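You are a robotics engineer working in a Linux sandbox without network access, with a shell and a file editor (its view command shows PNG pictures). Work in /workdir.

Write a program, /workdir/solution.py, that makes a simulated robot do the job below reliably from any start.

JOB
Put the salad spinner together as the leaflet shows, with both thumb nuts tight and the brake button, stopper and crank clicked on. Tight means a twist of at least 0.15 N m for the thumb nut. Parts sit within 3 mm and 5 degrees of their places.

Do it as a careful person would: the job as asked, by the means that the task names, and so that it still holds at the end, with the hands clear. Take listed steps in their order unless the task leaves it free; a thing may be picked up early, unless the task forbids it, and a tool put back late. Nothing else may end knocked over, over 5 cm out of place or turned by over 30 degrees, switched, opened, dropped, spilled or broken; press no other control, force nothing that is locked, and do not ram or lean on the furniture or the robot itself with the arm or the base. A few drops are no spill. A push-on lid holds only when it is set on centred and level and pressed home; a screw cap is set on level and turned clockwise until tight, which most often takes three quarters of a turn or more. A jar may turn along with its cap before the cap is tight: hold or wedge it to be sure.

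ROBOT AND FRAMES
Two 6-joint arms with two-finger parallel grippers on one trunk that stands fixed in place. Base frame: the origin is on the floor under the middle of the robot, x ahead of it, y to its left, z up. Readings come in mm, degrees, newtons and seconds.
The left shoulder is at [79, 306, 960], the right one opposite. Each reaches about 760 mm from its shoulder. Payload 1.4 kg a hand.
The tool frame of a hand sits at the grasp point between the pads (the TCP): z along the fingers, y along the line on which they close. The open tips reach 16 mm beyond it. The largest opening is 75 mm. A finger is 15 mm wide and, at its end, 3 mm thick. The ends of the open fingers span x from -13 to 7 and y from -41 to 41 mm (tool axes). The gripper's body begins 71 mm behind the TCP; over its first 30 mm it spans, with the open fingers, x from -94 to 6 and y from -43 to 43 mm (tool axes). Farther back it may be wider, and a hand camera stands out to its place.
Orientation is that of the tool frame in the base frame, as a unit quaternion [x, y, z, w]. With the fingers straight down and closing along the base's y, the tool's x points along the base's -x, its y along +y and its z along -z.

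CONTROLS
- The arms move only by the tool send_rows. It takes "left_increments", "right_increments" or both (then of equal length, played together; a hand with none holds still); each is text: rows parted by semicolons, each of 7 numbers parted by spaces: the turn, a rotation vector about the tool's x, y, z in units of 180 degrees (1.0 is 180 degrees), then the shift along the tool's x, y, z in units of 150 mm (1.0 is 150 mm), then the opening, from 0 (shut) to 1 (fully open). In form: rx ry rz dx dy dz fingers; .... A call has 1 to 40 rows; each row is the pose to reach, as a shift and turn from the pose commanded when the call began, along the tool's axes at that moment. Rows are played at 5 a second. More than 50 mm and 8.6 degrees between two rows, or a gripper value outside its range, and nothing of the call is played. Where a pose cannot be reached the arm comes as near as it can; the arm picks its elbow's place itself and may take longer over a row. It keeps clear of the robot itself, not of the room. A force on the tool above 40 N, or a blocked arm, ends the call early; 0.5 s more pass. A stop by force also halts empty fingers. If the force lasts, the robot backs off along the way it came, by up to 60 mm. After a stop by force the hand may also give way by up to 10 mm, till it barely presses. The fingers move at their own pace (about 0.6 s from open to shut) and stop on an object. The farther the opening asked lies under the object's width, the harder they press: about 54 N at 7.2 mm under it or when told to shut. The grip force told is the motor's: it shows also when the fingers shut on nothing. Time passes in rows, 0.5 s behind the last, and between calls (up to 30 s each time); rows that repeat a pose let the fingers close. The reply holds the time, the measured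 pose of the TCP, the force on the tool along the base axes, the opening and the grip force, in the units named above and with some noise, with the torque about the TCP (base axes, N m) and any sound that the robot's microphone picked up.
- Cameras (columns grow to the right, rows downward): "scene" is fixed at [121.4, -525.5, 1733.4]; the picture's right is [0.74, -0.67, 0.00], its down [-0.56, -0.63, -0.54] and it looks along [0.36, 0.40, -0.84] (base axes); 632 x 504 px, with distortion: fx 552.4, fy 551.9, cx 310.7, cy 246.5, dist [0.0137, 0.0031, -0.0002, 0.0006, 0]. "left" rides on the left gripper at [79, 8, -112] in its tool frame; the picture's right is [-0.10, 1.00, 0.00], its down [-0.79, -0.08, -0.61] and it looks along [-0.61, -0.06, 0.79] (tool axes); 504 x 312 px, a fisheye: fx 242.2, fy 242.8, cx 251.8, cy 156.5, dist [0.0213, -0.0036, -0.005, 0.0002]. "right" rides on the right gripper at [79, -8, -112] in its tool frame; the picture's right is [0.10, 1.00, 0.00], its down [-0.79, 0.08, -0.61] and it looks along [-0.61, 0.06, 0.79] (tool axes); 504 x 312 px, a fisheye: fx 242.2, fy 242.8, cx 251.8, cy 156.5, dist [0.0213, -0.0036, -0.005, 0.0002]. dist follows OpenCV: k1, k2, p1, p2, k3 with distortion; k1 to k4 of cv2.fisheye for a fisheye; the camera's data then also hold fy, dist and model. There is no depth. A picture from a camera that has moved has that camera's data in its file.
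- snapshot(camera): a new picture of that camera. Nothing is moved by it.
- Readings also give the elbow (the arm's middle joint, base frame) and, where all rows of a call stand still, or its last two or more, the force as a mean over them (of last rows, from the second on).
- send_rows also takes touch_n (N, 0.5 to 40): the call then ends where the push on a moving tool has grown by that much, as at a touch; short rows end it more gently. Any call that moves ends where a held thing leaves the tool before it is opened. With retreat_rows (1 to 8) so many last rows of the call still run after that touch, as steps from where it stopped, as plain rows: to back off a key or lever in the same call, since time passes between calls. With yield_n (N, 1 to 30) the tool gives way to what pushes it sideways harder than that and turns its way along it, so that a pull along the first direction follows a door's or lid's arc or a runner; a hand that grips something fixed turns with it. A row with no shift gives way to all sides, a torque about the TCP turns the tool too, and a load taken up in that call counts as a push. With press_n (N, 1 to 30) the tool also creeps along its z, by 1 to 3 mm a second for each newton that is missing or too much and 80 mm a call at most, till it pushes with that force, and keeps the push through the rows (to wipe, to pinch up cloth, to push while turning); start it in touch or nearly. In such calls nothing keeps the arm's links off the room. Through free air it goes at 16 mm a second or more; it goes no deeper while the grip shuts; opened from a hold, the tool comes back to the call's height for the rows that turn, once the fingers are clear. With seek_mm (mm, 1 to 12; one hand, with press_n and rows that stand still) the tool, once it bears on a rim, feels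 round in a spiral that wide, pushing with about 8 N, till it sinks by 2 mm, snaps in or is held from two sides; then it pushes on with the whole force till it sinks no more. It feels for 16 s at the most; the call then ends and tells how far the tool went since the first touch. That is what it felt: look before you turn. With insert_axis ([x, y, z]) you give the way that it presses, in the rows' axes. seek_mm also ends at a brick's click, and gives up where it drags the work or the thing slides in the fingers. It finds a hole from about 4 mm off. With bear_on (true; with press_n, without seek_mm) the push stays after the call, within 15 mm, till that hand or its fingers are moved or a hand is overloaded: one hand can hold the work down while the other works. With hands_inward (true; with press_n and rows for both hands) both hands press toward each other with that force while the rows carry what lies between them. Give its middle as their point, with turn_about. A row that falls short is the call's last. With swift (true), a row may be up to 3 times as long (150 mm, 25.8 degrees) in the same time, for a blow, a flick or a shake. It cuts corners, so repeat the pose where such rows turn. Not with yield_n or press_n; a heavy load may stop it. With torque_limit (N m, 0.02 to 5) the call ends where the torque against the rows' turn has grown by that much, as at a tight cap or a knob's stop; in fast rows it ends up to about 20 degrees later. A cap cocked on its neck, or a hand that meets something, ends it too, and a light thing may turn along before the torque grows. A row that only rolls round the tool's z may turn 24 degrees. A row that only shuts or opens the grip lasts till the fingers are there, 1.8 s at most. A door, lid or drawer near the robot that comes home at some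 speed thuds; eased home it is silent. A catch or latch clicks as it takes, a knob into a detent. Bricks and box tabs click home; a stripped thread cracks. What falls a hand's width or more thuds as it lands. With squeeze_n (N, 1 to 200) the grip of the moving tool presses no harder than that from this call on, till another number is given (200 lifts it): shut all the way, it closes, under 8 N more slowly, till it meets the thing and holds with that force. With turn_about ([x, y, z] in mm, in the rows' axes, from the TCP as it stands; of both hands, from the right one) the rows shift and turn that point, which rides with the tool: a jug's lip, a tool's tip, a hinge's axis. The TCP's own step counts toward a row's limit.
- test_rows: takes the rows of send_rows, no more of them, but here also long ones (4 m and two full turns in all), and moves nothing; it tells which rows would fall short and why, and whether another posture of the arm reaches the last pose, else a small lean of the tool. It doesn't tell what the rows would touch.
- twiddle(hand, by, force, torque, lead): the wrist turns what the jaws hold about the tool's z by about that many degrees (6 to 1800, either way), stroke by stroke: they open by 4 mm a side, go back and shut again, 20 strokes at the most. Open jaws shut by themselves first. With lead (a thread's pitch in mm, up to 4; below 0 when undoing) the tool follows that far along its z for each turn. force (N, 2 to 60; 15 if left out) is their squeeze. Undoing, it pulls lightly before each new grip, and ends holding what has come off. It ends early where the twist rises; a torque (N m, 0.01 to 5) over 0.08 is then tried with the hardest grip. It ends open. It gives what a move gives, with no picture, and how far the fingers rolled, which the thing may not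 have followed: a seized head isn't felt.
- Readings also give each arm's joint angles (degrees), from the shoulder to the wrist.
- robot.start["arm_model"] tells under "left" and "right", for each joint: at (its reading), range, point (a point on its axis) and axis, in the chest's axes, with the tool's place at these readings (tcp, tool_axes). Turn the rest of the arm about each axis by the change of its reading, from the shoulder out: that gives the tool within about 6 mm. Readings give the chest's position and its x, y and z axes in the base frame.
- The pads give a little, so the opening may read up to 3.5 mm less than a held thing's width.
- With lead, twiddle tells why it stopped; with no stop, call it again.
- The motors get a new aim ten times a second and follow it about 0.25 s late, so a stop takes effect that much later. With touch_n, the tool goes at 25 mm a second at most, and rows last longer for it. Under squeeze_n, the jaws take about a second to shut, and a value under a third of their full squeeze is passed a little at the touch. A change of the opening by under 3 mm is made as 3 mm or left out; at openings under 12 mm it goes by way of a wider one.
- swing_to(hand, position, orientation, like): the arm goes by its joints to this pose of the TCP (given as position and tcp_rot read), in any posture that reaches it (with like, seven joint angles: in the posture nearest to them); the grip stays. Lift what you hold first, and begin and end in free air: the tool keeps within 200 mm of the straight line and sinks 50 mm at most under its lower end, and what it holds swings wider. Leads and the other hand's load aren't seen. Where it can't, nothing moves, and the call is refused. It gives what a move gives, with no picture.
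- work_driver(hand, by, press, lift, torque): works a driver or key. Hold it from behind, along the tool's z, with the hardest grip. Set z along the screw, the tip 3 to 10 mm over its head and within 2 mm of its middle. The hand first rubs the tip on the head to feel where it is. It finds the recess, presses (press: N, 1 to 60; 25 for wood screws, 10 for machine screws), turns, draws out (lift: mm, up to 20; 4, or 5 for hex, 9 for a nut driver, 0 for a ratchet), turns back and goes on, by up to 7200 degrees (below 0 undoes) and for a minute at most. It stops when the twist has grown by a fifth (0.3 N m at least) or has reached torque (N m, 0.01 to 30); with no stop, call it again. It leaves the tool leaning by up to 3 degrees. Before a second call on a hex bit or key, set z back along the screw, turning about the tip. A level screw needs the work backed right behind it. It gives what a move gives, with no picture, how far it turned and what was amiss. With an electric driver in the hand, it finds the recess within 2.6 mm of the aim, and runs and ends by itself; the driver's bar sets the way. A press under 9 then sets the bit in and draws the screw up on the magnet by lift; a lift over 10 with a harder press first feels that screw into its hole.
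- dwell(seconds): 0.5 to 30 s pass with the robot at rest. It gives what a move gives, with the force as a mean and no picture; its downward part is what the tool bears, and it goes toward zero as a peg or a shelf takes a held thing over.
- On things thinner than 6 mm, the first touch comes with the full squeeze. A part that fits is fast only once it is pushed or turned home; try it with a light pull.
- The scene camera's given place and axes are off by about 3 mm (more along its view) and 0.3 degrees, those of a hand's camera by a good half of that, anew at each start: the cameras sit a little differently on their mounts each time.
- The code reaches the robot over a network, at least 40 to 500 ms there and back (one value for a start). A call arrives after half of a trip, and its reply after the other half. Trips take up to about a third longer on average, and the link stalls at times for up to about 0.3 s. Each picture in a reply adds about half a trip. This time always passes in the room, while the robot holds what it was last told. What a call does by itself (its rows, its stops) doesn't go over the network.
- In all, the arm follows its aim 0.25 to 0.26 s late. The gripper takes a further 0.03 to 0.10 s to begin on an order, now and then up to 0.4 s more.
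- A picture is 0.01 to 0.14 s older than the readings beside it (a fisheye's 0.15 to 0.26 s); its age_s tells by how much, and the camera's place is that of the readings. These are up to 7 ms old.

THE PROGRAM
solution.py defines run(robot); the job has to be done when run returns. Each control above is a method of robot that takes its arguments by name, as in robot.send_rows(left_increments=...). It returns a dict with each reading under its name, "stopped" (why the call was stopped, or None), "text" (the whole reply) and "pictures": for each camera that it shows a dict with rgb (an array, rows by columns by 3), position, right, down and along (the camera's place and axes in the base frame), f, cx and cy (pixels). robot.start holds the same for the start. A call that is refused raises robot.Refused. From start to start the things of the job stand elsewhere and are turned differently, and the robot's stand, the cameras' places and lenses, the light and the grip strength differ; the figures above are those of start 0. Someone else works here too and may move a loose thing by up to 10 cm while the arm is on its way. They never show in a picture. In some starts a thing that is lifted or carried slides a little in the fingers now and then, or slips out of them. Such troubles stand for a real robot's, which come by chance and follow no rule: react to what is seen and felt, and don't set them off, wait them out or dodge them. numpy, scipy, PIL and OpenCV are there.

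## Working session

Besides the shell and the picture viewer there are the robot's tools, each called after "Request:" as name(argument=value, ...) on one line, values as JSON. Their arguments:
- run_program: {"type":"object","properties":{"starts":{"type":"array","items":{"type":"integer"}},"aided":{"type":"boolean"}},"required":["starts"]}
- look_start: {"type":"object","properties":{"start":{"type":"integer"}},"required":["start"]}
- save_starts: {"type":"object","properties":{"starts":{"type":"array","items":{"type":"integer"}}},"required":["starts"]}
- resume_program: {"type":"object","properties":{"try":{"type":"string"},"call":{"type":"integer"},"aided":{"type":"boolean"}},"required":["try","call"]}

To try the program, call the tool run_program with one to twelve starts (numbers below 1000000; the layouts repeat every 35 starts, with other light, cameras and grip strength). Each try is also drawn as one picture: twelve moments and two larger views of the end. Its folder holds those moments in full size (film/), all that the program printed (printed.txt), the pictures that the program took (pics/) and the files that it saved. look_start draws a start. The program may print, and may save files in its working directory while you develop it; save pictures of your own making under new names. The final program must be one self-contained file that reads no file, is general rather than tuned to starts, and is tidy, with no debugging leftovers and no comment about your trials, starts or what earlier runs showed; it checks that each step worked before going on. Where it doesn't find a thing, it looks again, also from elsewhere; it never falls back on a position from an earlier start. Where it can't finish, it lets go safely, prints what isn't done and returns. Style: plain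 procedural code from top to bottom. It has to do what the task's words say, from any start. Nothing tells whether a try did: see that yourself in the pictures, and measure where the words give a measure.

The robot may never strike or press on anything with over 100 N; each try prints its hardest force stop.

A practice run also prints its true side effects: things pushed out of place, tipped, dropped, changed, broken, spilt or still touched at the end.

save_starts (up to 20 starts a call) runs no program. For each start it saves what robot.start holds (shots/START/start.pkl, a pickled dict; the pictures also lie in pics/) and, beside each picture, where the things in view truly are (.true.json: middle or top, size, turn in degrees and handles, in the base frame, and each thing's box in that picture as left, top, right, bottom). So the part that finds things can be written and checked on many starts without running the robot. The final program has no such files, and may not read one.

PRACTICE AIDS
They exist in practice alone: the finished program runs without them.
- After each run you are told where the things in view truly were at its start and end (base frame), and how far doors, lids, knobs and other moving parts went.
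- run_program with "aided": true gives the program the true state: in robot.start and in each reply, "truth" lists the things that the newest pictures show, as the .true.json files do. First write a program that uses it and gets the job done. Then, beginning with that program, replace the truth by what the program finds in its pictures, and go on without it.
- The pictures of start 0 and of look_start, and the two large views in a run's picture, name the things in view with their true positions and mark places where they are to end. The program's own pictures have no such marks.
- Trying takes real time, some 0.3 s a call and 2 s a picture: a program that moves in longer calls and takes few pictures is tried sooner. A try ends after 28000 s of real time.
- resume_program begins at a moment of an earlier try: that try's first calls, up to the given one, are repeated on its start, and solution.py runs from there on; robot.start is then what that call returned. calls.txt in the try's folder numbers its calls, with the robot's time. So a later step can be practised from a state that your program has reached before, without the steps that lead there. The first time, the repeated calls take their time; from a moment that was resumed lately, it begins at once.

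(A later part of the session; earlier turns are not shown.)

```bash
def note_large_things(view, sightings):
    """Adds what a picture shows of the large things to the sightings, and calibrates the arms by them."""
    for name in ["bowl"] + [name for name in SIDE[view["side"]] if name in LARGE]:
        seen = sight(view, name)
        if seen and np.sqrt(np.diag(seen["covariance"])[:5]).max() < 3 and (name != "basket" or seen["quality"] > 0.8):
            seen["in camera"] = inverse(view["camera"]) @ seen["pose"]
            sightings.append(seen)
        elif seen and name not in THINGS:
            THINGS[name] = upright(seen["pose"], PARTS[name]["levels"][0])
    if sightings:
        calibrate(sightings)


def survey_side(robot, hand, sightings):
    """Finds the large things on one side and learns the arm's errors by looking at them from several ways."""
    views, main = [], SIDE[hand][0]
    for T in outlooks(hand):
        if len(views) < 3 or main not in THINGS or "bowl" not in THINGS:
            travel(robot, hand, T)
            views.append(look(robot, hand))
            note_large_things(views[-1], sightings)
    if main not in THINGS or "bowl" not in THINGS:
        raise Trouble("the %s or the bowl wasn't found" % main)
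    side = np.sign(ARM_BASE[hand][1])
    for name, turn, tilt, distance in (("bowl", 0, 10, 300), ("bowl", 50, 0, 280), ("bowl", -40, 25, 260), (main, -55, 0, 250),
                                       (main, 0, 30, 200), (main, 55, 10, 220), (main, 0, -10, 260)):
        point = apply(THINGS[name], PARTS[name]["seed"]) + UP * (30 if name == "bowl" else 0)
        T = viewpoint(hand, point, turn * side, tilt, distance, [name])
        travel(robot, hand, raised(hand, T, TABLE + 140), TABLE + 140)
        views.append(look(robot, hand))
        note_large_things(views[-1], sightings)
    ARMS[hand]["calibrated"] = True
    park(robot, hand)
    return views


def map_ground(views):
    """Tells bare table from the trays, and both from all else, by their tints."""
    tints = []
    for view in views:
        eye = view["camera"][:3, 3]
        distance = np.linalg.norm(GRID - eye, axis=2)
        shown = (map_at(view, pixel_lines(view)[1].astype(float), GRID) > 0.9) & (distance < 520)
        scene = [(PARTS[name]["bulk"], shifted(T, -eye)) for name, T in THINGS.items()]
        shown[shown] = first_hits(scene, ((GRID - eye) / distance[..., None])[shown])[2] < 0
        red, green, blue = cv2.split(np.log(cv2.GaussianBlur(view["image"], (0, 0), 1) + 8))
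        tints.append(np.ma.masked_array([map_at(view, tint, GRID) for tint in (red + blue - 2 * green, red - blue)], [~shown] * 2))
    tints = np.ma.median(np.ma.array(tints), axis=0)
    from_bowl = np.linalg.norm((GRID - THINGS["bowl"][:3, 3])[..., :2], axis=2)
    purple, warm = (tints - np.ma.median(tints[:, from_bowl < 130], axis=1)[:, None, None]).filled(9.0)
    table = ndimage.median_filter((np.abs(purple) < 0.06) & (np.abs(warm) < 0.2) | (from_bowl < 90), 5)
    tray = ndimage.binary_opening((np.abs(purple - 0.14) < 0.08) & (np.abs(warm - 0.05) < 0.2), np.ones((3, 3)))
    gap, nearest = ndimage.distance_transform_edt(~(ndimage.binary_opening(table, np.ones((3, 3))) | tray), 5.0, return_indices=True)
    GROUND.update(tray=tray[tuple(nearest)], known=ndimage.binary_fill_holes(gap < 18), room=ndimage.distance_transform_edt(table, 5.0))


def likely_places(views, name):
    """The poses at which the views show a thing, those with the most to bear them out first."""
    found = [seen for view in views for seen in search_picture(view, name)]
    support = [seen["quality"] + sum(other["quality"] - 0.5 for other in found if apart(other["pose"], seen["pose"]) < 12) for seen in found]
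    places = []
    for k in np.argsort(support)[::-1]:
        if all(apart(found[k]["pose"], T) > 12 for T in places):
            places.append(found[k]["pose"])
            if name=='spring': print('  candidate %.2f'%support[k],found[k]['pose'][:3,3].round(),error(name,found[k]['pose']))  #D
    return places


def close_look(robot, name, turn=0.0, tilt=10.0, distance=220.0, hand=None):
    """Looks at a thing from nearby and notes where it is. Returns how far that is from where it was, or None if it doesn't show."""
    point = apply(THINGS[name], (0, -20, 60) if name == "bowl" else PARTS[name]["seed"])
    hand = hand or ("left" if point[1] > 0 else "right")
    go(robot, hand, viewpoint(hand, point, turn, tilt, distance, [name, "basket"] if name == "bowl" else [name]))
    seen = sight(look(robot, hand), name)
    print('  look',name,hand,seen and ('q%.2f'%seen['quality'],difference(seen['pose'],THINGS[name]).round(1),error(name,seen['pose'])))  #D
    if seen is None:
        return None
    shift = apart(seen["pose"], THINGS[name])
    note_place(name, seen["pose"])
    return shift


def confirm(robot, name, T):
    """Whether looks from two sides agree that the thing stands at T."""
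    THINGS[name] = upright(T)
    for turn, tilt, most in ((-25, 15, 15), (25, 15, 5)):
        shift = close_look(robot, name, turn, tilt, 260 if name in LARGE else 190)
        if shift is None or shift > most:
            del THINGS[name]
            return False
    return True


def seek(robot, name):
    """Looks all over the table for a thing."""
    last = THINGS.pop(name, None)
    for hand in sorted(ARMS, key=lambda hand: name not in SIDE[hand]):
        for T in outlooks(hand):
            go(robot, hand, T)
            if any(confirm(robot, name, place) for place in likely_places([look(robot, hand)], name)[:3]):
                if last is not None and not PARTS[name]["marker"]:
                    THINGS[name] = pose(THINGS[name][:3, 3], last[:3, :3])
                return
    raise Trouble("the %s wasn't found" % name)


def locate(robot, name, hand=None):
    """Makes sure where a thing is now."""
    if name not in THINGS:
        return seek(robot, name)
    for turn, tilt, distance in ((0, 10, 220), (40, 10, 280), (-40, 20, 260), (0, 5, 320), (20, 25, 220)):
        shift = close_look(robot, name, turn, tilt, distance + 20 * (name == "bowl"), hand)
        if shift is not None and shift < 10:
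            return None
    if name in ASSEMBLY and len(ASSEMBLY) > 1:
        raise Trouble("the %s doesn't show" % name)
    return seek(robot, name)


def survey(robot):
    """Calibrates both arms, maps the table and finds the parts."""
    for hand in ("left", "right"):
        ARMS[hand] = dict(new_arm(), reply=robot.start)
    for hand in ARMS:
        swing(robot, hand, joints_for(hand, rest_pose(hand)))
    sightings = []
    views = survey_side(robot, "right", sightings) + survey_side(robot, "left", sightings)
    map_ground([pose_view(view) for view in views])
    for hand, names in SIDE.items():
        for name in names:
            if name not in THINGS:
                places = likely_places([view for view in views if view["side"] == hand or name == "spring"], name)
                if name == "spring":
                    any(confirm(robot, name, place) for place in places[:5])
                elif places:
                    THINGS[name] = upright(places[0])
    for name in SIDE["left"] + SIDE["right"]:
        if name not in THINGS:
            seek(robot, name)
    # The parts with hexagons lie square to the cover on their tray.
    for name in ("basket", "pinion", "drive gear"):
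        THINGS[name] = pose(THINGS[name][:3, 3], THINGS["cover"][:3, :3])
E
cat > j2.py <<'E'


# ---------------------------------------------------------------- putting it together

def seat(base, point, entry, turns=range(0, 360, 15), forces=(0, 2, 3, 5), clicks=False):
    """A part's place on its base. The two meet at the height entry over it; forces work the part down from there."""
    return {"base": base, "poses": np.array([pose(point, rot("z", turn)) for turn in turns]), "entry": entry,
            "forces": forces, "clicks": clicks}


HEXAGON = range(0, 360, 60)
SEATS = {
    "basket": seat("bowl", (0, 0, 10), 14, HEXAGON),
    "lid": seat("bowl", (0, 0, 94.3), 14, [0]),
    "pinion": seat("lid", (0, 0, 0), 10.5, HEXAGON),
    "idler gear": seat("lid", IDLER + (0,), 10),
    "drive gear": seat("lid", DRIVE + (0,), 10, HEXAGON),
    "cover": seat("lid", (0, 0, 0), 27, [0]),
    "first nut": seat("lid", STUDS[0] + (11,), 5, forces=(0, 2, 3)),
    "second nut": seat("lid", STUDS[1] + (11,), 5, forces=(0, 2, 3)),
    "spring": seat("lid", WELL + (2,), 16, forces=(0, 1)),
    "button": seat("lid", WELL + (9,), 10, clicks=True),
    "stopper": seat("lid", PORT + (1,), 7, clicks=True),
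    "crank": seat("lid", DRIVE + (21.5,), 10.5, HEXAGON, clicks=True),
}


def site_costs(sites):
    """How awkward the whole job is with the bowl at each of these poses."""
    total = np.zeros(len(sites))
    for name, place in SEATS.items():
        poses = place["poses"][::max(1, len(place["poses"]) // 8)]
        goals = sites[:, None] @ (poses if place["base"] == "bowl" else SEATS["lid"]["poses"] @ poses)
        costs = [carry_costs(hand, name, grip_options(hand, name), goals).min((1, 2), initial=80.0) for hand in ARMS]
        total += np.min(costs, 0) * (2 if "nut" in name else 1)
    return total


def free_sites():
    """Poses for the bowl on bare table, clear of the parts and no nearer to the table's edge than they are."""
    here, points = THINGS["bowl"][:3, 3], GRID[::4, ::4].reshape(-1, 3)
    others = {name: apply(T, PARTS[name]["seed"]) for name, T in THINGS.items() if name != "bowl"}
    front = min(here[0], np.sort([point[0] for point in others.values()])[1])
    points = [point for point in points if ground_at("room", point) > 82 and front <= point[0] < here[0] + 30 and abs(point[1] - here[1]) < 130
              and all(math.dist(point[:2], other[:2]) > 108 + PARTS[name]["radius"] for name, other in others.items())]
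    points = sorted(points, key=lambda point: max(math.dist(point[:2], base[:2]) for base in ARM_BASE.values()))[:14]
    return np.array([pose(np.r_[point[:2], here[2]], rot("z", turn)) for point in points + [here] for turn in range(0, 360, 15)])


def place_bowl(robot):
    """Stands the bowl where both hands can work on it, unless it is well placed as it is."""
    for _ in range(3):
        locate(robot, "bowl")
        sites = free_sites()
        costs = site_costs(np.concatenate([[THINGS["bowl"]], sites]))
        print('sites',len(sites),'now %.0f best %.0f'%(costs[0],costs.min()),THINGS['bowl'][:2,3].round(),round(bearing(THINGS['bowl'][:3,0])))  #D
        if costs[0] < costs.min() + 15:
            return
        plan = plan_carry("bowl", sites, costs[1:] - costs.min())
        if costs[0] < costs.min() + plan["cost"] + 8:
            return
        print('  to',plan['goal'][:2,3].round(),round(bearing(plan['goal'][:3,0])))  #D
        hand = plan["hand"]
        pick(robot, "bowl", plan)
        held = ARMS[hand]["held"]
        way = bowl_way(hand, held["origin"], plan["goal"], plan["hold"])
        if way is None:
            raise Trouble("the bowl can't be taken to its place")
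        play(robot, hand, leading(hand, paced(hand, way, 16.0)))
        held["origin"] = plan["goal"]
        see_held(look(robot, hand))
        set_down(robot, hand, plan["goal"])


def hover(robot, hand, base, place, height):
    """Holds the part so high over its place on the base and looks at both. Returns whether the base showed."""
    for _ in range(3):
        goal = THINGS[base] @ place
        T = shifted(goal @ inverse(ARMS[hand]["held"]["place"]), UP * height)
        (move if apart(T, aim(hand)) < 20 else go)(robot, hand, T)
        view = look(robot, hand)
        see_held(view)
        seen = sight(view, base) if ARMS[hand]["held"]["name"] != "lid" else None
        print('  hover',base,seen and ('q%.2f'%seen['quality'],difference(seen['pose'],THINGS[base]).round(1),error(base,seen['pose'])))  #D
        if seen is None:
            return False
        note_place(base, upright(seen["pose"] @ place) @ inverse(place))
        if apart(THINGS[base] @ place, goal) < 8:
            break
    return True


def click_home(robot, hand, goal):
    """Pushes ever harder till the part clicks; returns whether it did."""
    for force in (9, 13, 17, 20, 23, 25):
        if "snap" not in ARMS[hand]["heard"]:
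            press(robot, hand, goal, force)
    press(robot, hand, goal, 0, count=3)
    return "snap" in ARMS[hand]["heard"]


def insert(robot, hand, name, place):
    """Puts the held part in its place, trying a little differently each time it sticks."""
    spec, arm = SEATS[name], ARMS[hand]
    base, arm["heard"] = spec["base"], ""
    hover(robot, hand, base, place, max(headroom(name), spec["entry"] + 30))
    for attempt, turn in enumerate((0, 15, -15, 30, 0, 8, -22, 22) if name == "pinion" else (0,) * 5):
        tried = place @ pose(axes=rot("z", turn))
        hover(robot, hand, base, tried, spec["entry"] + 14)
        goal = shifted(THINGS[base] @ tried, rot("z", 120 * attempt)[:, 0] * 1.5 * (attempt > 1 and name != "pinion"))
        lower(robot, hand, goal, spec["entry"])
        height = push_down(robot, hand, goal, spec["forces"])
        print('  insert',name,'attempt',attempt,'height %.1f'%height)  #D
        if -6 < height < (6 if spec["clicks"] else 2.5) and (not spec["clicks"] or click_home(robot, hand, goal)):
            return tried
        relax(robot, hand)
        lift(robot, hand, spec["entry"] + 14 - height, 6.0)
    raise Trouble("the %s won't go into its place" % name)


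def fit_part(robot, name):
    """Fetches a part and puts it in its place."""
    base, poses = SEATS[name]["base"], SEATS[name]["poses"]
    locate(robot, name)
    plan = plan_carry(name, THINGS[base] @ poses)
    hand, place = plan["hand"], inverse(THINGS[base]) @ plan["goal"]
    if base == "bowl":
        locate(robot, base, hand)
    pick(robot, name, plan)
    place = insert(robot, hand, name, place)
    release(robot, hand)
    seen = sight(look(robot, hand), name)
    print('  placed',name,seen and ('q%.2f'%seen['quality'],difference(seen['pose'],THINGS[base]@place).round(1)),relative(name))  #D
    THINGS[name] = THINGS[base] @ place
    ASSEMBLY.append(name)
    if name == "lid":
        ASSEMBLY.remove("basket")
        del THINGS["basket"]
        locate(robot, "lid")


def plan_stroke(hand, point):
    """The longest clockwise stroke about an upright axis: its worth, the hand's tilt, and its headings."""
    best, headings = (-math.inf, 0, []), bearing(point - ARM_BASE[hand]) + np.arange(90, -91, -5)
    for tilt in (2, 10, 18, 26, 34):
        labels, count = ndimage.label(strain(hand, np.array([grip_pose(point, hand_axes(heading, tilt)) for heading in headings])) < 7)
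        for label in range(1, count + 1):
            best = max(best, (5 * np.sum(labels == label) - 2.5 * tilt, tilt, list(headings[labels == label])))
    return best


def twist(hand):
    return ARMS[hand]["reply"][hand + "_ft_torque"][2]


def turn_nut(robot, hand, point, tilt, headings):
    """One stroke, pushing down so that the bowl stays put. Returns how far it turned, and whether the nut is tight."""
    arm = ARMS[hand]
    way = [straight(hand, T, T)[0] - arm["sag"] for T in (grip_pose(point, hand_axes(heading, tilt)) for heading in headings)]
    rows, done, firm = leading(hand, way), 0, 0
    while done < len(way) - 1:
        ahead = min(len(way) - 1, done + (1 if firm else 5))
        part = rows[done + 1:ahead + 1]
        play(robot, hand, [pushing(hand, q, 20 if firm else 12) for q in part + part[-1:] * 2])
        done = ahead
        print('    turn',5*done,'M',arm['reply'][hand+'_ft_torque'],'F',arm['reply'][hand+'_force'],'lag %.1f'%(read_joints(hand)-arm['command'])[5])  #D
        firm = firm + 1 if twist(hand) > 0.17 else 0
        if (firm > 1 and twist(hand) > 0.34) or (firm > 6 and twist(hand) > 0.27):
            return 5 * done, True
    return 5 * done, False


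def tighten(robot, name):
    """Screws a nut down, stroke by stroke."""
    stud = SEATS[name]["poses"][0][:3, 3] * (1, 1, 0)
    hand = max(ARMS, key=lambda hand: plan_stroke(hand, apply(THINGS["lid"], stud + UP * 30))[0] + 10 * (hand == "right"))
    arm, turned = ARMS[hand], 0.0
    arm["opening"] = 38 / 75
    while turned < 4000:
        tips = stud + UP * (19.5 + max(4.8, 11 - turned / 360))
        _, tilt, headings = plan_stroke(hand, apply(THINGS["lid"], tips))
        if len(headings) < 5:
            raise Trouble("the %s is out of reach" % name)
        first = hand_axes(headings[0], tilt)
        if turned == 0:
            go(robot, hand, shifted(grip_pose(apply(THINGS["lid"], tips), first), UP * 30))
        else:
            back = [grip_pose(apply(THINGS["lid"], tips + UP * 3), hand_axes(heading, tilt)) for heading in headings[::-2] if heading > last]
            play(robot, hand, leading(hand, [straight(hand, T, T)[0] - arm["sag"] for T in back + [shifted(grip_pose(apply(THINGS["lid"], tips), first), UP * 3)]]))
        seen = sight(look(robot, hand), "lid")
        print('  stroke',hand,'tilt',tilt,5*len(headings)-5,seen and ('q%.2f'%seen['quality'],difference(seen['pose'],THINGS['lid']).round(1),error('lid',seen['pose'])),relative(name))  #D
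        if seen:
            note_place("lid", upright(seen["pose"] @ pose(stud)) @ pose(-stud))
        point = apply(THINGS["lid"], tips)
        T = grip_pose(point, first)
        if turned == 0:
            move(robot, hand, T, 8.0)
        arrive(robot, hand, straight(hand, T, T)[0], 2.0)
        set_fingers(robot, hand, 0, 4)
        if abs(finger_gap(hand) - 24) > 4:
            raise Trouble("the %s isn't on its stud" % name)
        angle, tight = turn_nut(robot, hand, point, tilt, headings)
        turned, last = turned + angle, headings[0] - angle
        relax(robot, hand)
        set_fingers(robot, hand, 38, 3)
        if tight:
            print('  tight after',turned)  #D
            THINGS[name] = THINGS["lid"] @ pose(stud + UP * 4.8)
            return lift(robot, hand, 45)
    raise Trouble("the %s doesn't get tight" % name)


# ---------------------------------------------------------------- the job

def recover(robot):
    """After a trouble: frees the hands, and puts back what they still hold."""
    for hand, arm in ARMS.items():
        if np.linalg.norm((aim(hand) - rest_pose(hand))[:3, 3]) < 40 and not arm["stopped"] and not arm["held"]:
            continue
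        relax(robot, hand)
        if arm["held"] and not in_grip(hand):
            THINGS[arm["held"]["name"]], arm["held"] = arm["held"]["origin"], None
        if not arm["held"]:
            set_fingers(robot, hand, max(finger_gap(hand) + 12, 30))
        lift(robot, hand, 45)
        if arm["stopped"]:
            swing(robot, hand, arm["command"])
        if arm["held"]:
            set_down(robot, hand, arm["held"]["origin"])


def persist(robot, action, *arguments):
    """Does a step, starting it afresh after a trouble."""
    for attempt in range(5):
        try:
            return action(robot, *arguments)
        except Trouble as trouble:
            print("%s; %s" % (trouble, "trying again" if attempt < 4 else "giving up"))
            recover(robot)
            if attempt == 4:
                raise


STEPS = [("place the bowl", place_bowl)]
for part_name in SEATS:
    STEPS.append(("fit the " + part_name, fit_part, part_name))
    if "nut" in part_name:
        STEPS.append(("tighten the " + part_name, tighten, part_name))
E
cat > r1.py <<'E'
def run(robot):
    robot = resume(robot) if 'STATE' in globals() else Rec(robot)
    try:
        if 'STATE' not in globals():
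            survey(robot); versus(robot); robot.mark('survey')
        for k,(text,*step) in enumerate(STEPS):
            if k<DONE.get('n',0): continue
            persist(robot,*step); DONE['n']=k+1; robot.mark(text.split('the ')[1]+'T'*text.startswith('tight'))
            if text==globals().get('LAST'): break
        for hand in ARMS: park(robot,hand)
        print('all done')
    except Exception as e:
        print(traceback.format_exc()[-1500:]); print('FAILED',repr(e))
    finish(robot)
E
python3 - <<'E'
s=open('/workdir/dev/v.py').read()
s=s.replace('''    return others + ([(PARTS[held[0]]["bulk"], eye @ view["tool"] @ held[1])] if held and held[0] != name else [])''','''    return others + ([(PARTS[held["name"]]["bulk"], eye @ view["tool"] @ held["place"])] if held else [])''')
open('/workdir/dev/v.py','w').write(s)
s=open('/workdir/dev/dbg.py').read()
s=s.replace("STATE_NAMES=['ARMS','THINGS']","STATE_NAMES=['ARMS','THINGS','GROUND','ASSEMBLY','DONE']; DONE={}; TRUTH=[[]]")
s=s.replace("""    def take(s,rep):
""","""    def take(s,rep):
        if rep.get('pictures') and 'truth' in rep: TRUTH[0]=rep['truth']
""")
s=s.replace("for k in STATE_NAMES: globals()[k].clear(); globals()[k].update(S.get(k,{}))","for k in STATE_NAMES: globals()[k].clear(); (globals()[k].extend if k=='ASSEMBLY' else globals()[k].update)(S.get(k,{}))")
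s=s.replace("""        f=getattr(s.r,n)
        def g(**k):
            rep=f(**k); s.log.append(dict(name=n,args=k,reply=rep)); s.take(rep); return rep""","""        f=getattr(s.r,n)
        def g(**k):
            rep=f(**k); s.log.append(dict(name=n,args=k,reply=rep)); s.take(rep); CALL[0]=len(s.log)-1+s.log[0].get('first',0)
            if rep.get('stopped') or rep.get('heard'): print('  !!',rep.get('stopped'),rep.get('heard'))
            return rep""")
s=s.replace("OUT.append(' '.join(str(x) for x in a))","OUT.append('%4d '%CALL[0]+' '.join(str(x) for x in a).replace('array','').replace(\"'\",''))")
s=s.replace("OUT=[]","OUT=[]; CALL=[0]")
s+='''
def true_of(name,near=None):
    C=[t for t in TRUTH[0] if t['name']==TRUE_NAMES.get(name,'thumb nut') and 'centre' in t]
    if not C: return None
    t=C[0] if near is None else min(C,key=lambda t:np.linalg.norm(np.array(t['centre'])-near))
    R=rot('z',t.get('yaw') or 0); c=np.array(CENTRES.get(name,(0,0,0)),float)
    return pose(np.r_[t['centre'][:2],t['centre'][2]-HALF[name]],R)@pose(-c),t
HALF={'bowl':50.5,'basket':47.5,'lid':14,'pinion':5,'idler gear':5,'drive gear':16,'cover':9,'spring':13,'first nut':14,'second nut':14,'crank':17.5,'button':10.5,'stopper':10}
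def error(name,T):
    r=true_of(name,T[:3,3])
    if r is None: return ''
    return 'E[%.1f %.1f %.1f y%.0f t%.0f]'%(*(T-r[0])[:3,3],wrap(bearing(T[:3,0])-bearing(r[0][:3,0])) if PARTS[name]['marker'] or name in('pinion','basket') else 0,r[1].get('tilt') or 0)
def relative(name):
    b=true_of(SEATS[name]['base']); r=b and true_of(name,apply(b[0],SEATS[name]['poses'][0][:3,3]))
    if not r: return ''
    D=inverse(b[0])@r[0]
    return 'R[%.1f %.1f %.1f y%.0f t%.0f]'%(*(D[:3,3]-SEATS[name]['poses'][0][:3,3]),bearing(D[:3,0]),r[1].get('tilt') or 0)
'''
open('/workdir/dev/dbg.py','w').write(s)
E
cat > t27.py <<'E'
from sol import *
exec(open('lay.py').read())
def ground(L):
    tray=np.zeros(GRID.shape[:2],bool); xs=[]
    for n in ('first spinner tray','second spinner tray'):
        t=L.get(n)
        T=pose(t['centre'],rot('z',t['yaw'])) if t else THINGS['lid']@pose((46,-34,0))
        l=apply(inverse(T),GRID); tray|=(abs(l[...,0])<145)&(abs(l[...,1])<130)
    table=~tray&(GRID[...,0]>GRID[...,0][tray].min()-45)
    GROUND.update(tray=tray,known=table|tray,room=ndimage.distance_transform_edt(table,5.))
P=print
def print(*a): pass
for s in range(int(sys.argv[1]),35,2):
    ground(layout(s)); t0=time.time(); B=THINGS['bowl']; sites=free_sites(); c=site_costs(np.concatenate([[B],sites])); o='%2d %4.0f %4.0f %4.0f n%2d now %3.0f best %3.0f'%(s,B[0,3],B[1,3],bearing(B[:3,0]),len(sites)//24,c[0],c.min())
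    if c[0]>c.min()+15:
        try:
            p=plan_carry('bowl',sites,c[1:]-c.min())
            if c[0]>c.min()+p['cost']+8: B=THINGS['bowl']=p['goal']; o+=' ->%4.0f %4.0f %4.0f %s%2.0f/%2.0f'%(B[0,3],B[1,3],bearing(B[:3,0]),p['hand'][0],p['cost'],np.degrees(np.arccos(-p['hold'][2,2])))
        except Trouble: o+=' NOPLAN'
    o=o.ljust(64)+'%2.0fs'%(time.time()-t0)
    for n,S in SEATS.items():
        try:
            p=plan_carry(n,THINGS[S['base']]@S['poses']); THINGS[n]=p['goal']
            o+='%7s'%('%s%s%.0f/%.0f'%(p['hand'][0].upper()*(n not in SIDE[p['hand']]),'e'*(p['grip']['cost']>0),p['cost'],np.degrees(np.arccos(-p['hold'][2,2]))))
            if 'nut' in n:
                w=max((plan_stroke(h,apply(THINGS[n],(0,0,19)))+(h,) for h in ARMS)); o+='(%s%d/%2d)'%(w[3][0],5*len(w[2])-5,w[1])
        except Trouble: o+='    INF'; THINGS[n]=THINGS[S['base']]@S['poses'][0]
        if n=='lid': del THINGS['basket']
    P(o,flush=True)
E
(python3 t27.py 0 > /tmp/a.txt & python3 t27.py 1 > /tmp/b.txt; wait); sort -n /tmp/a.txt /tmp/b.txt
```

```text
 0  457 -137  178 n 6 now 137 best 130                           2s   6/40   6/24   6/40  R7/40   4/32 e16/40   3/24(r180/ 2)   1/16(r180/ 2)   5/32   1/16    0/8   7/40
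plan basket left cost 0.2 grip [ 0.  0. 55.] q [  5.  40.  -1. -39.  -0.  -0.] [-49.  43.  -8. -35.  -0.   7.] tilt 0
plan basket left cost 0.3 grip [ 0.  0. 55.] q [  3.  44. -10. -42.  -0.  -0.] [-40.  44. -11. -41.   0.   1.] tilt 8
plan basket left cost 0.3 grip [ 0.  0. 55.] q [  4.  43.  -7. -43.   2.  14.] [-42.  41.  -5. -44.  -0.  -3.] tilt 8
plan basket left cost 0.3 grip [ 0.  0. 55.] q [  5.  44.  -9. -42.  -2. -14.] [-45.  48. -18. -38.   1.  10.] tilt 8
plan basket left cost 0.3 grip [ 0.  0. 55.] q [ -1.  45. -12. -42.  -0.  -0.] [-43.  44. -10. -41.   2.  13.] tilt 8
plan basket left cost 0.3 grip [ 0.  0. 55.] q [ -5.  38.   1. -47.  -0.  -0.] [-50.  41.  -5. -43.  -2. -13.] tilt 8
plan basket left cost 0.3 grip [ 0.  0. 55.] q [ -7.  39.  -0. -46.  -2. -14.] [-49.  47. -17. -38.   2.  13.] tilt 8
plan basket left cost 0.3 grip [ 0.  0. 55.] q [ 11.  43.  -8. -43.  -2. -14.] [-44.  44. -10. -41.   1.   8.] tilt 8
plan basket left cost 0.3 grip [ 0.  0. 55.] q [-10.  29.  16. -53.   2.  14.] [-58.  43.  -9. -42.  -2. -14.] tilt 8
plan basket left cost 0.3 grip [ 0.  0. 55.] q [-11.  35.   5. -49.   0.   0.] [-55.  45. -13. -40.   0.   1.] tilt 8
plan basket left cost 0.3 grip [ 0.  0. 55.] q [-16.  32.  12. -51.  -2. -14.] [-58.  46. -15. -39.   2.  14.] tilt 8
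plan basket left cost 0.4 grip [ 0.  0. 55.] q [  7.  35.   6. -49.   0.   0.] [-46.  49. -20. -37.   1.   6.] tilt 8
plan basket left cost 0.5 grip [ 0.  0. 55.] q [  6.  41.  -4. -45.   0.   0.] [-41.  50. -22. -36.   1.   6.] tilt 8
plan basket left cost 0.5 grip [ 0.  0. 55.] q [ -7.  46. -13. -41.  -0.  -0.] [-48.  50. -23. -36.  -1.  -4.] tilt 8
plan basket left cost 0.6 grip [ 0.  0. 55.] q [  3.  50. -20. -37.  -2. -14.] [-44.  50. -23. -36.   0.   2.] tilt 8
plan basket left cost 0.8 grip [ 0.  0. 55.] q [ 10.  53. -26. -35.   0.   0.] [-39.  47. -17. -38.   0.   2.] tilt 8
plan basket left cost 1.0 grip [ 0.  0. 55.] q [  3.  53. -27. -35.  -0.  -0.] [-39.  47. -17. -38.   0.   0.] tilt 8
plan basket left cost 1.0 grip [ 0.  0. 55.] q [  5.  49. -19. -47.   0.   0.] [-39.  43. -10. -50.   1.   4.] tilt 16
plan basket left cost 1.0 grip [ 0.  0. 55.] q [ -1.  49. -18. -47.  -0.  -0.] [-41.  42.  -8. -50.   3.  10.] tilt 16
plan basket left cost 1.0 grip [ 0.  0. 55.] q [ -2.  47. -14. -48.   0.   0.] [-41.  42.  -8. -50.   3.  11.] tilt 16
plan basket left cost 1.1 grip [ 0.  0. 55.] q [  2.  42.  -6. -52.  -4. -15.] [-46.  45. -13. -48.   0.   2.] tilt 16
plan basket left cost 1.1 grip [ 0.  0. 55.] q [-14.  35.   6. -57.   0.   0.] [-54.  50. -22. -44.  -1.  -5.] tilt 16
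plan basket left cost 1.2 grip [ 0.  0. 55.] q [  8.  52. -25. -44.   0.   0.] [-35.  41.  -5. -51.   4.  13.] tilt 16
plan basket left cost 1.3 grip [ 0.  0. 55.] q [  1.  53. -25. -43.   4.  15.] [-44.  47. -16. -47.  -2.  -7.] tilt 16
plan basket left cost 1.3 grip [ 0.  0. 55.] q [  7.  53. -26. -43.  -0.  -0.] [-32.  42.  -7. -51.   2.   7.] tilt 16
plan basket left cost 1.6 grip [ 0.  0. 55.] q [  6.  54. -27. -42.  -4. -15.] [-34.  44. -11. -49.   3.  10.] tilt 16
plan basket left cost 1.8 grip [ 0.  0. 55.] q [  5.  55. -29. -42.  -0.  -0.] [-36.  47. -16. -47.  -1.  -2.] tilt 16
plan basket left cost 2.4 grip [ 0.  0. 55.] q [ -6.  46. -12. -57.   6.  15.] [-42.  51. -23. -52.  -4.  -9.] tilt 24
plan basket left cost 2.4 grip [ 0.  0. 55.] q [ -8.  47. -14. -56.  -6. -15.] [-48.  48. -16. -55.   5.  11.] tilt 24
plan basket left cost 2.4 grip [ 0.  0. 55.] q [ 10.  49. -18. -55.   6.  15.] [-26.  32.  12. -67.  -4.  -9.] tilt 24
plan basket left cost 2.4 grip [ 0.  0. 55.] q [ 12.  51. -21. -54.  -6. -15.] [-35.  38.   2. -62.   6.  15.] tilt 24
plan basket left cost 2.4 grip [ 0.  0. 55.] q [ 12.  52. -23. -52.  -6. -15.] [-29.  37.   3. -64.   3.   8.] tilt 24
plan basket left cost 4.1 grip [ 0.  0. 55.] q [  4.  50. -16. -66.   0.   0.] [-40.  48. -14. -65.  -8. -13.] tilt 32
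plan basket left cost 6.3 grip [ 0.  0. 55.] q [-11.  48. -10. -79.   0.   0.] [-49.  52. -18. -74.   5.   6.] tilt 40
plan basket left cost 7.0 grip [ 0.  0. 55.] q [-13.  30.  23. -91. -11. -14.] [-48.  58. -30. -67.   9.  10.] tilt 40
plan bowl left cost 0.4 grip [14.5  82.23 74.  ] q [-27.  45. -14. -37.  -8.  34.] [-32.  35.   4. -41. -10.   8.] tilt 10
plan bowl left cost 0.5 grip [83.5  0.  74. ] q [-25.  46. -16. -42.  -6.  26.] [-30.  46. -17. -38. -10.   1.] tilt 13
plan bowl left cost 1.1 grip [41.75 72.31 74.  ] q [-26.  52. -27. -38.   2.  62.] [-19.  46. -16. -39.  -9.   6.] tilt 13
plan bowl left cost 1.9 grip [78.46 28.56 74.  ] q [-31.  30.  11. -53.   5.  74.] [-22.  54. -30. -31. -10.  -2.] tilt 13
plan bowl left cost 3.2 grip [63.96 53.67 74.  ] q [-33.  36.   1. -45.  17.  98.] [-20.  48. -20. -41. -13. -12.] tilt 19
plan bowl left cost 3.7 grip [-41.75 -72.31  74.  ] q [-35.  45. -15. -40.  -8. -92.] [-45.  55. -33. -28.  12.  14.] tilt 13
plan bowl left cost 4.0 grip [14.5  82.23 74.  ] q [-27.  45. -14. -39.  10. 100.] [-15.  56. -35. -24. -12. -24.] tilt 13
plan bowl left cost 6.0 grip [-78.46 -28.56  74.  ] q [-15.  50. -23. -33.  -8.  36.] [-20.  48. -18. -32. -10.  10.] tilt 10
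plan bowl left cost 6.4 grip [14.5  82.23 74.  ] q [-30.  50. -23. -34.  25.  96.] [-15.  55. -32. -36. -23. -35.] tilt 26
plan bowl right cost 0.2 grip [14.5  82.23 74.  ] q [ 43.  30.  12. -44. -10.  12.] [ 51.  38.  -1. -34. -10. -16.] tilt 10
plan bowl right cost 0.2 grip [83.5  0.  74. ] q [  6.  41.  -6. -36.  10.  -3.] [ 29.  34.   6. -37.  10.  16.] tilt 10
plan bowl right cost 0.3 grip [-41.75 -72.31  74.  ] q [ 33.  49. -21. -33.  -9.  26.] [ 48.  45. -14. -31. -10.  -3.] tilt 10
plan bowl right cost 0.3 grip [-78.46  28.56  74.  ] q [ 47.  46. -16. -35.  -9.  24.] [ 56.  47. -17. -33. -10.  14.] tilt 10
plan bowl right cost 0.4 grip [ 78.46 -28.56  74.  ] q [ 11.  28.  16. -48.   9. -27.] [ 30.  41.  -7. -30.   9.  26.] tilt 10
plan bowl right cost 0.5 grip [ 78.46 -28.56  74.  ] q [ 20.  23.  23. -54.   7. -46.] [ 30.  43. -10. -32.  10.  10.] tilt 10
plan bowl right cost 0.5 grip [-41.75  72.31  74.  ] q [ 43.  45. -14. -32. -10.   5.] [ 57.  45. -13. -30. -10. -12.] tilt 10
plan bowl right cost 0.6 grip [-41.75 -72.31  74.  ] q [ 35.  51. -25. -39.  -3.  38.] [ 46.  39.  -4. -46.  -8.  15.] tilt 13
plan bowl right cost 0.9 grip [14.5  82.23 74.  ] q [  0.  29.  14. -46.   9. -19.] [ 31.  39.  -2. -31.   8.  34.] tilt 10
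plan bowl right cost 1.3 grip [ 63.96 -53.67  74.  ] q [ 26.  33.   6. -52.  -3. -65.] [ 30.  49. -22. -35.  11.   4.] tilt 13
plan bowl right cost 1.3 grip [-78.46 -28.56  74.  ] q [ 47.  52. -27. -28. -12. -23.] [ 50.  25.  19. -57.   2.  61.] tilt 13
plan bowl right cost 1.4 grip [ 78.46 -28.56  74.  ] q [ 24.  42.  -9. -46.   2. -43.] [ 32.  47. -19. -35.  11.   7.] tilt 13
plan bowl right cost 1.7 grip [ 78.46 -28.56  74.  ] q [ 44.  45. -14. -34. -10.  12.] [ 56.  42.  -9. -34. -10.  -1.] tilt 10
plan bowl right cost 1.7 grip [-63.96 -53.67  74.  ] q [ 47.  43. -11. -35. -10.   9.] [ 60.  43.  -9. -36. -10.  10.] tilt 10
plan bowl right cost 2.1 grip [83.5  0.  74. ] q [ 30.  42.  -9. -41.   7. -48.] [ 29.  49. -20. -29.  10.   1.] tilt 10
plan bowl right cost 2.7 grip [ 63.96 -53.67  74.  ] q [ 23.  43. -11. -45.  -3. -64.] [ 29.  54. -31. -30.  11.   5.] tilt 13
plan bowl right cost 4.7 grip [-14.5   82.23  74.  ] q [  36.   41.   -8.  -39.  -18. -104.] [ 17.  55. -33. -33.  15.  20.] tilt 19
plan bowl right cost 5.1 grip [ 41.75 -72.31  74.  ] q [ 38.  31.   9. -51.   8.  88.] [ 52.  49. -21. -32. -12. -21.] tilt 13
plan bowl right cost 5.1 grip [78.46 28.56 74.  ] q [ 28.  42.  -8. -46.  -4. -72.] [ 29.  54. -31. -30.  11.   5.] tilt 13
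plan button right cost 0.0 grip [0. 0. 9.] q [-23.  37.  16. -53.  -0.  -0.] [ 46.  29.   4. -33.  -0.  -3.] tilt 0
plan button right cost 0.0 grip [0. 0. 9.] q [-26.  35.  20. -55.  -0.   0.] [ 48.  34.  -4. -30.  -0.   2.] tilt 0
plan button right cost 0.0 grip [0. 0. 9.] q [-29.  40.  10. -51.  -0.   0.] [ 33.  20.  17. -37.  -0.   1.] tilt 0
plan button right cost 0.1 grip [0. 0. 9.] q [-31.  28.  33. -61.  -0.  -0.] [ 49.  24.  11. -35.  -0. -24.] tilt 0
plan button right cost 0.2 grip [0. 0. 9.] q [ -4.  37.  16. -53.  -0.   0.] [ 38.  38. -10. -28.  -0.   4.] tilt 0
plan button right cost 0.2 grip [0. 0. 9.] q [ -7.  26.  36. -62.  -0.   0.] [ 55.  34.  -4. -30.  -0. -29.] tilt 0
plan button right cost 0.2 grip [0. 0. 9.] q [-29.  31.  27. -58.  -0.  -0.] [ 59.  27.   7. -34.  -0.  27.] tilt 0
plan button right cost 0.3 grip [0. 0. 9.] q [  1.  30.  28. -66.  -0.  -0.] [ 46.  39. -13. -34.  -1.  -9.] tilt 8
plan button right cost 0.3 grip [0. 0. 9.] q [ -6.  36.  17. -61.  -0.   0.] [ 32.  34.  -5. -37.   2.  12.] tilt 8
plan button right cost 0.3 grip [0. 0. 9.] q [ -7.  29.  31. -60.  -0.  -0.] [ 46.  38. -12. -27.  -0. -12.] tilt 0
plan button right cost 0.3 grip [0. 0. 9.] q [-10.  27.  34. -61.  -0.   0.] [ 50.  35.  -6. -29.  -0. -35.] tilt 0
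plan button right cost 0.3 grip [0. 0. 9.] q [-12.  33.  22. -63.  -0.   0.] [ 45.  38. -12. -34.   0.   2.] tilt 8
plan button right cost 0.3 grip [0. 0. 9.] q [-18.  35.  19. -62.   0.   0.] [ 45.  38. -12. -34.   0.   1.] tilt 8
plan button right cost 0.3 grip [0. 0. 9.] q [-21.  31.  26. -65.  -0.   0.] [ 34.  42. -19. -31.  -2. -12.] tilt 8
plan button right cost 0.4 grip [0. 0. 9.] q [  0.  42.   5. -56.  -0.  -0.] [ 38.  46. -25. -29.  -1.  -7.] tilt 8
plan button right cost 0.4 grip [0. 0. 9.] q [  4.  28.  32. -67.  -0.  -0.] [ 50.  41. -17. -32.  -2. -12.] tilt 8
plan button right cost 0.4 grip [0. 0. 9.] q [ -4.  29.  30. -66.   0.   0.] [ 52.  45. -23. -29.   2.  17.] tilt 8
plan button right cost 0.4 grip [0. 0. 9.] q [-10.  33.  22. -63.  -0.  -0.] [ 48.  45. -23. -29.  -2. -14.] tilt 8
plan button right cost 0.5 grip [0. 0. 9.] q [ -9.  28.  30. -67.  -0.  -0.] [ 52.  41. -18. -31.  -4. -29.] tilt 8
plan button right cost 0.5 grip [0. 0. 9.] q [-13.  28.  30. -67.  -0.  -0.] [ 52.  45. -23. -29.   3.  21.] tilt 8
plan button right cost 0.5 grip [0. 0. 9.] q [-20.  35.  18. -62.  -0.   0.] [ 37.  47. -27. -28.   0.   3.] tilt 8
plan button right cost 1.0 grip [0. 0. 9.] q [  5.  39.  11. -66.  -0.   0.] [ 44.  41. -17. -40.   0.   1.] tilt 16
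plan button right cost 1.0 grip [0. 0. 9.] q [ -0.  23.  39. -78.   0.   0.] [ 34.  40. -15. -41.   1.   4.] tilt 16
plan button right cost 1.0 grip [0. 0. 9.] q [ -4.  42.   6. -64.   0.   0.] [ 44.  41. -17. -40.  -0.  -1.] tilt 16
plan button right cost 1.0 grip [0. 0. 9.] q [ -6.  25.  37. -77.   0.   0.] [ 44.  43. -20. -39.   2.   7.] tilt 16
plan button right cost 1.0 grip [0. 0. 9.] q [-13.  41.   9. -65.  -0.   0.] [ 37.  46. -26. -36.   2.   6.] tilt 16
plan button right cost 1.0 grip [0. 0. 9.] q [-17.  42.   6. -64.  -0.  -0.] [ 20.  44. -21. -38.  -0.  -1.] tilt 16
plan button right cost 1.1 grip [0. 0. 9.] q [ -0.  40.  11. -66.   0.   0.] [ 47.  47. -28. -35.   1.   4.] tilt 16
plan button right cost 1.1 grip [0. 0. 9.] q [-32.  36.  17. -69.   0.   0.] [ 26.  42. -19. -39.   4.  15.] tilt 16
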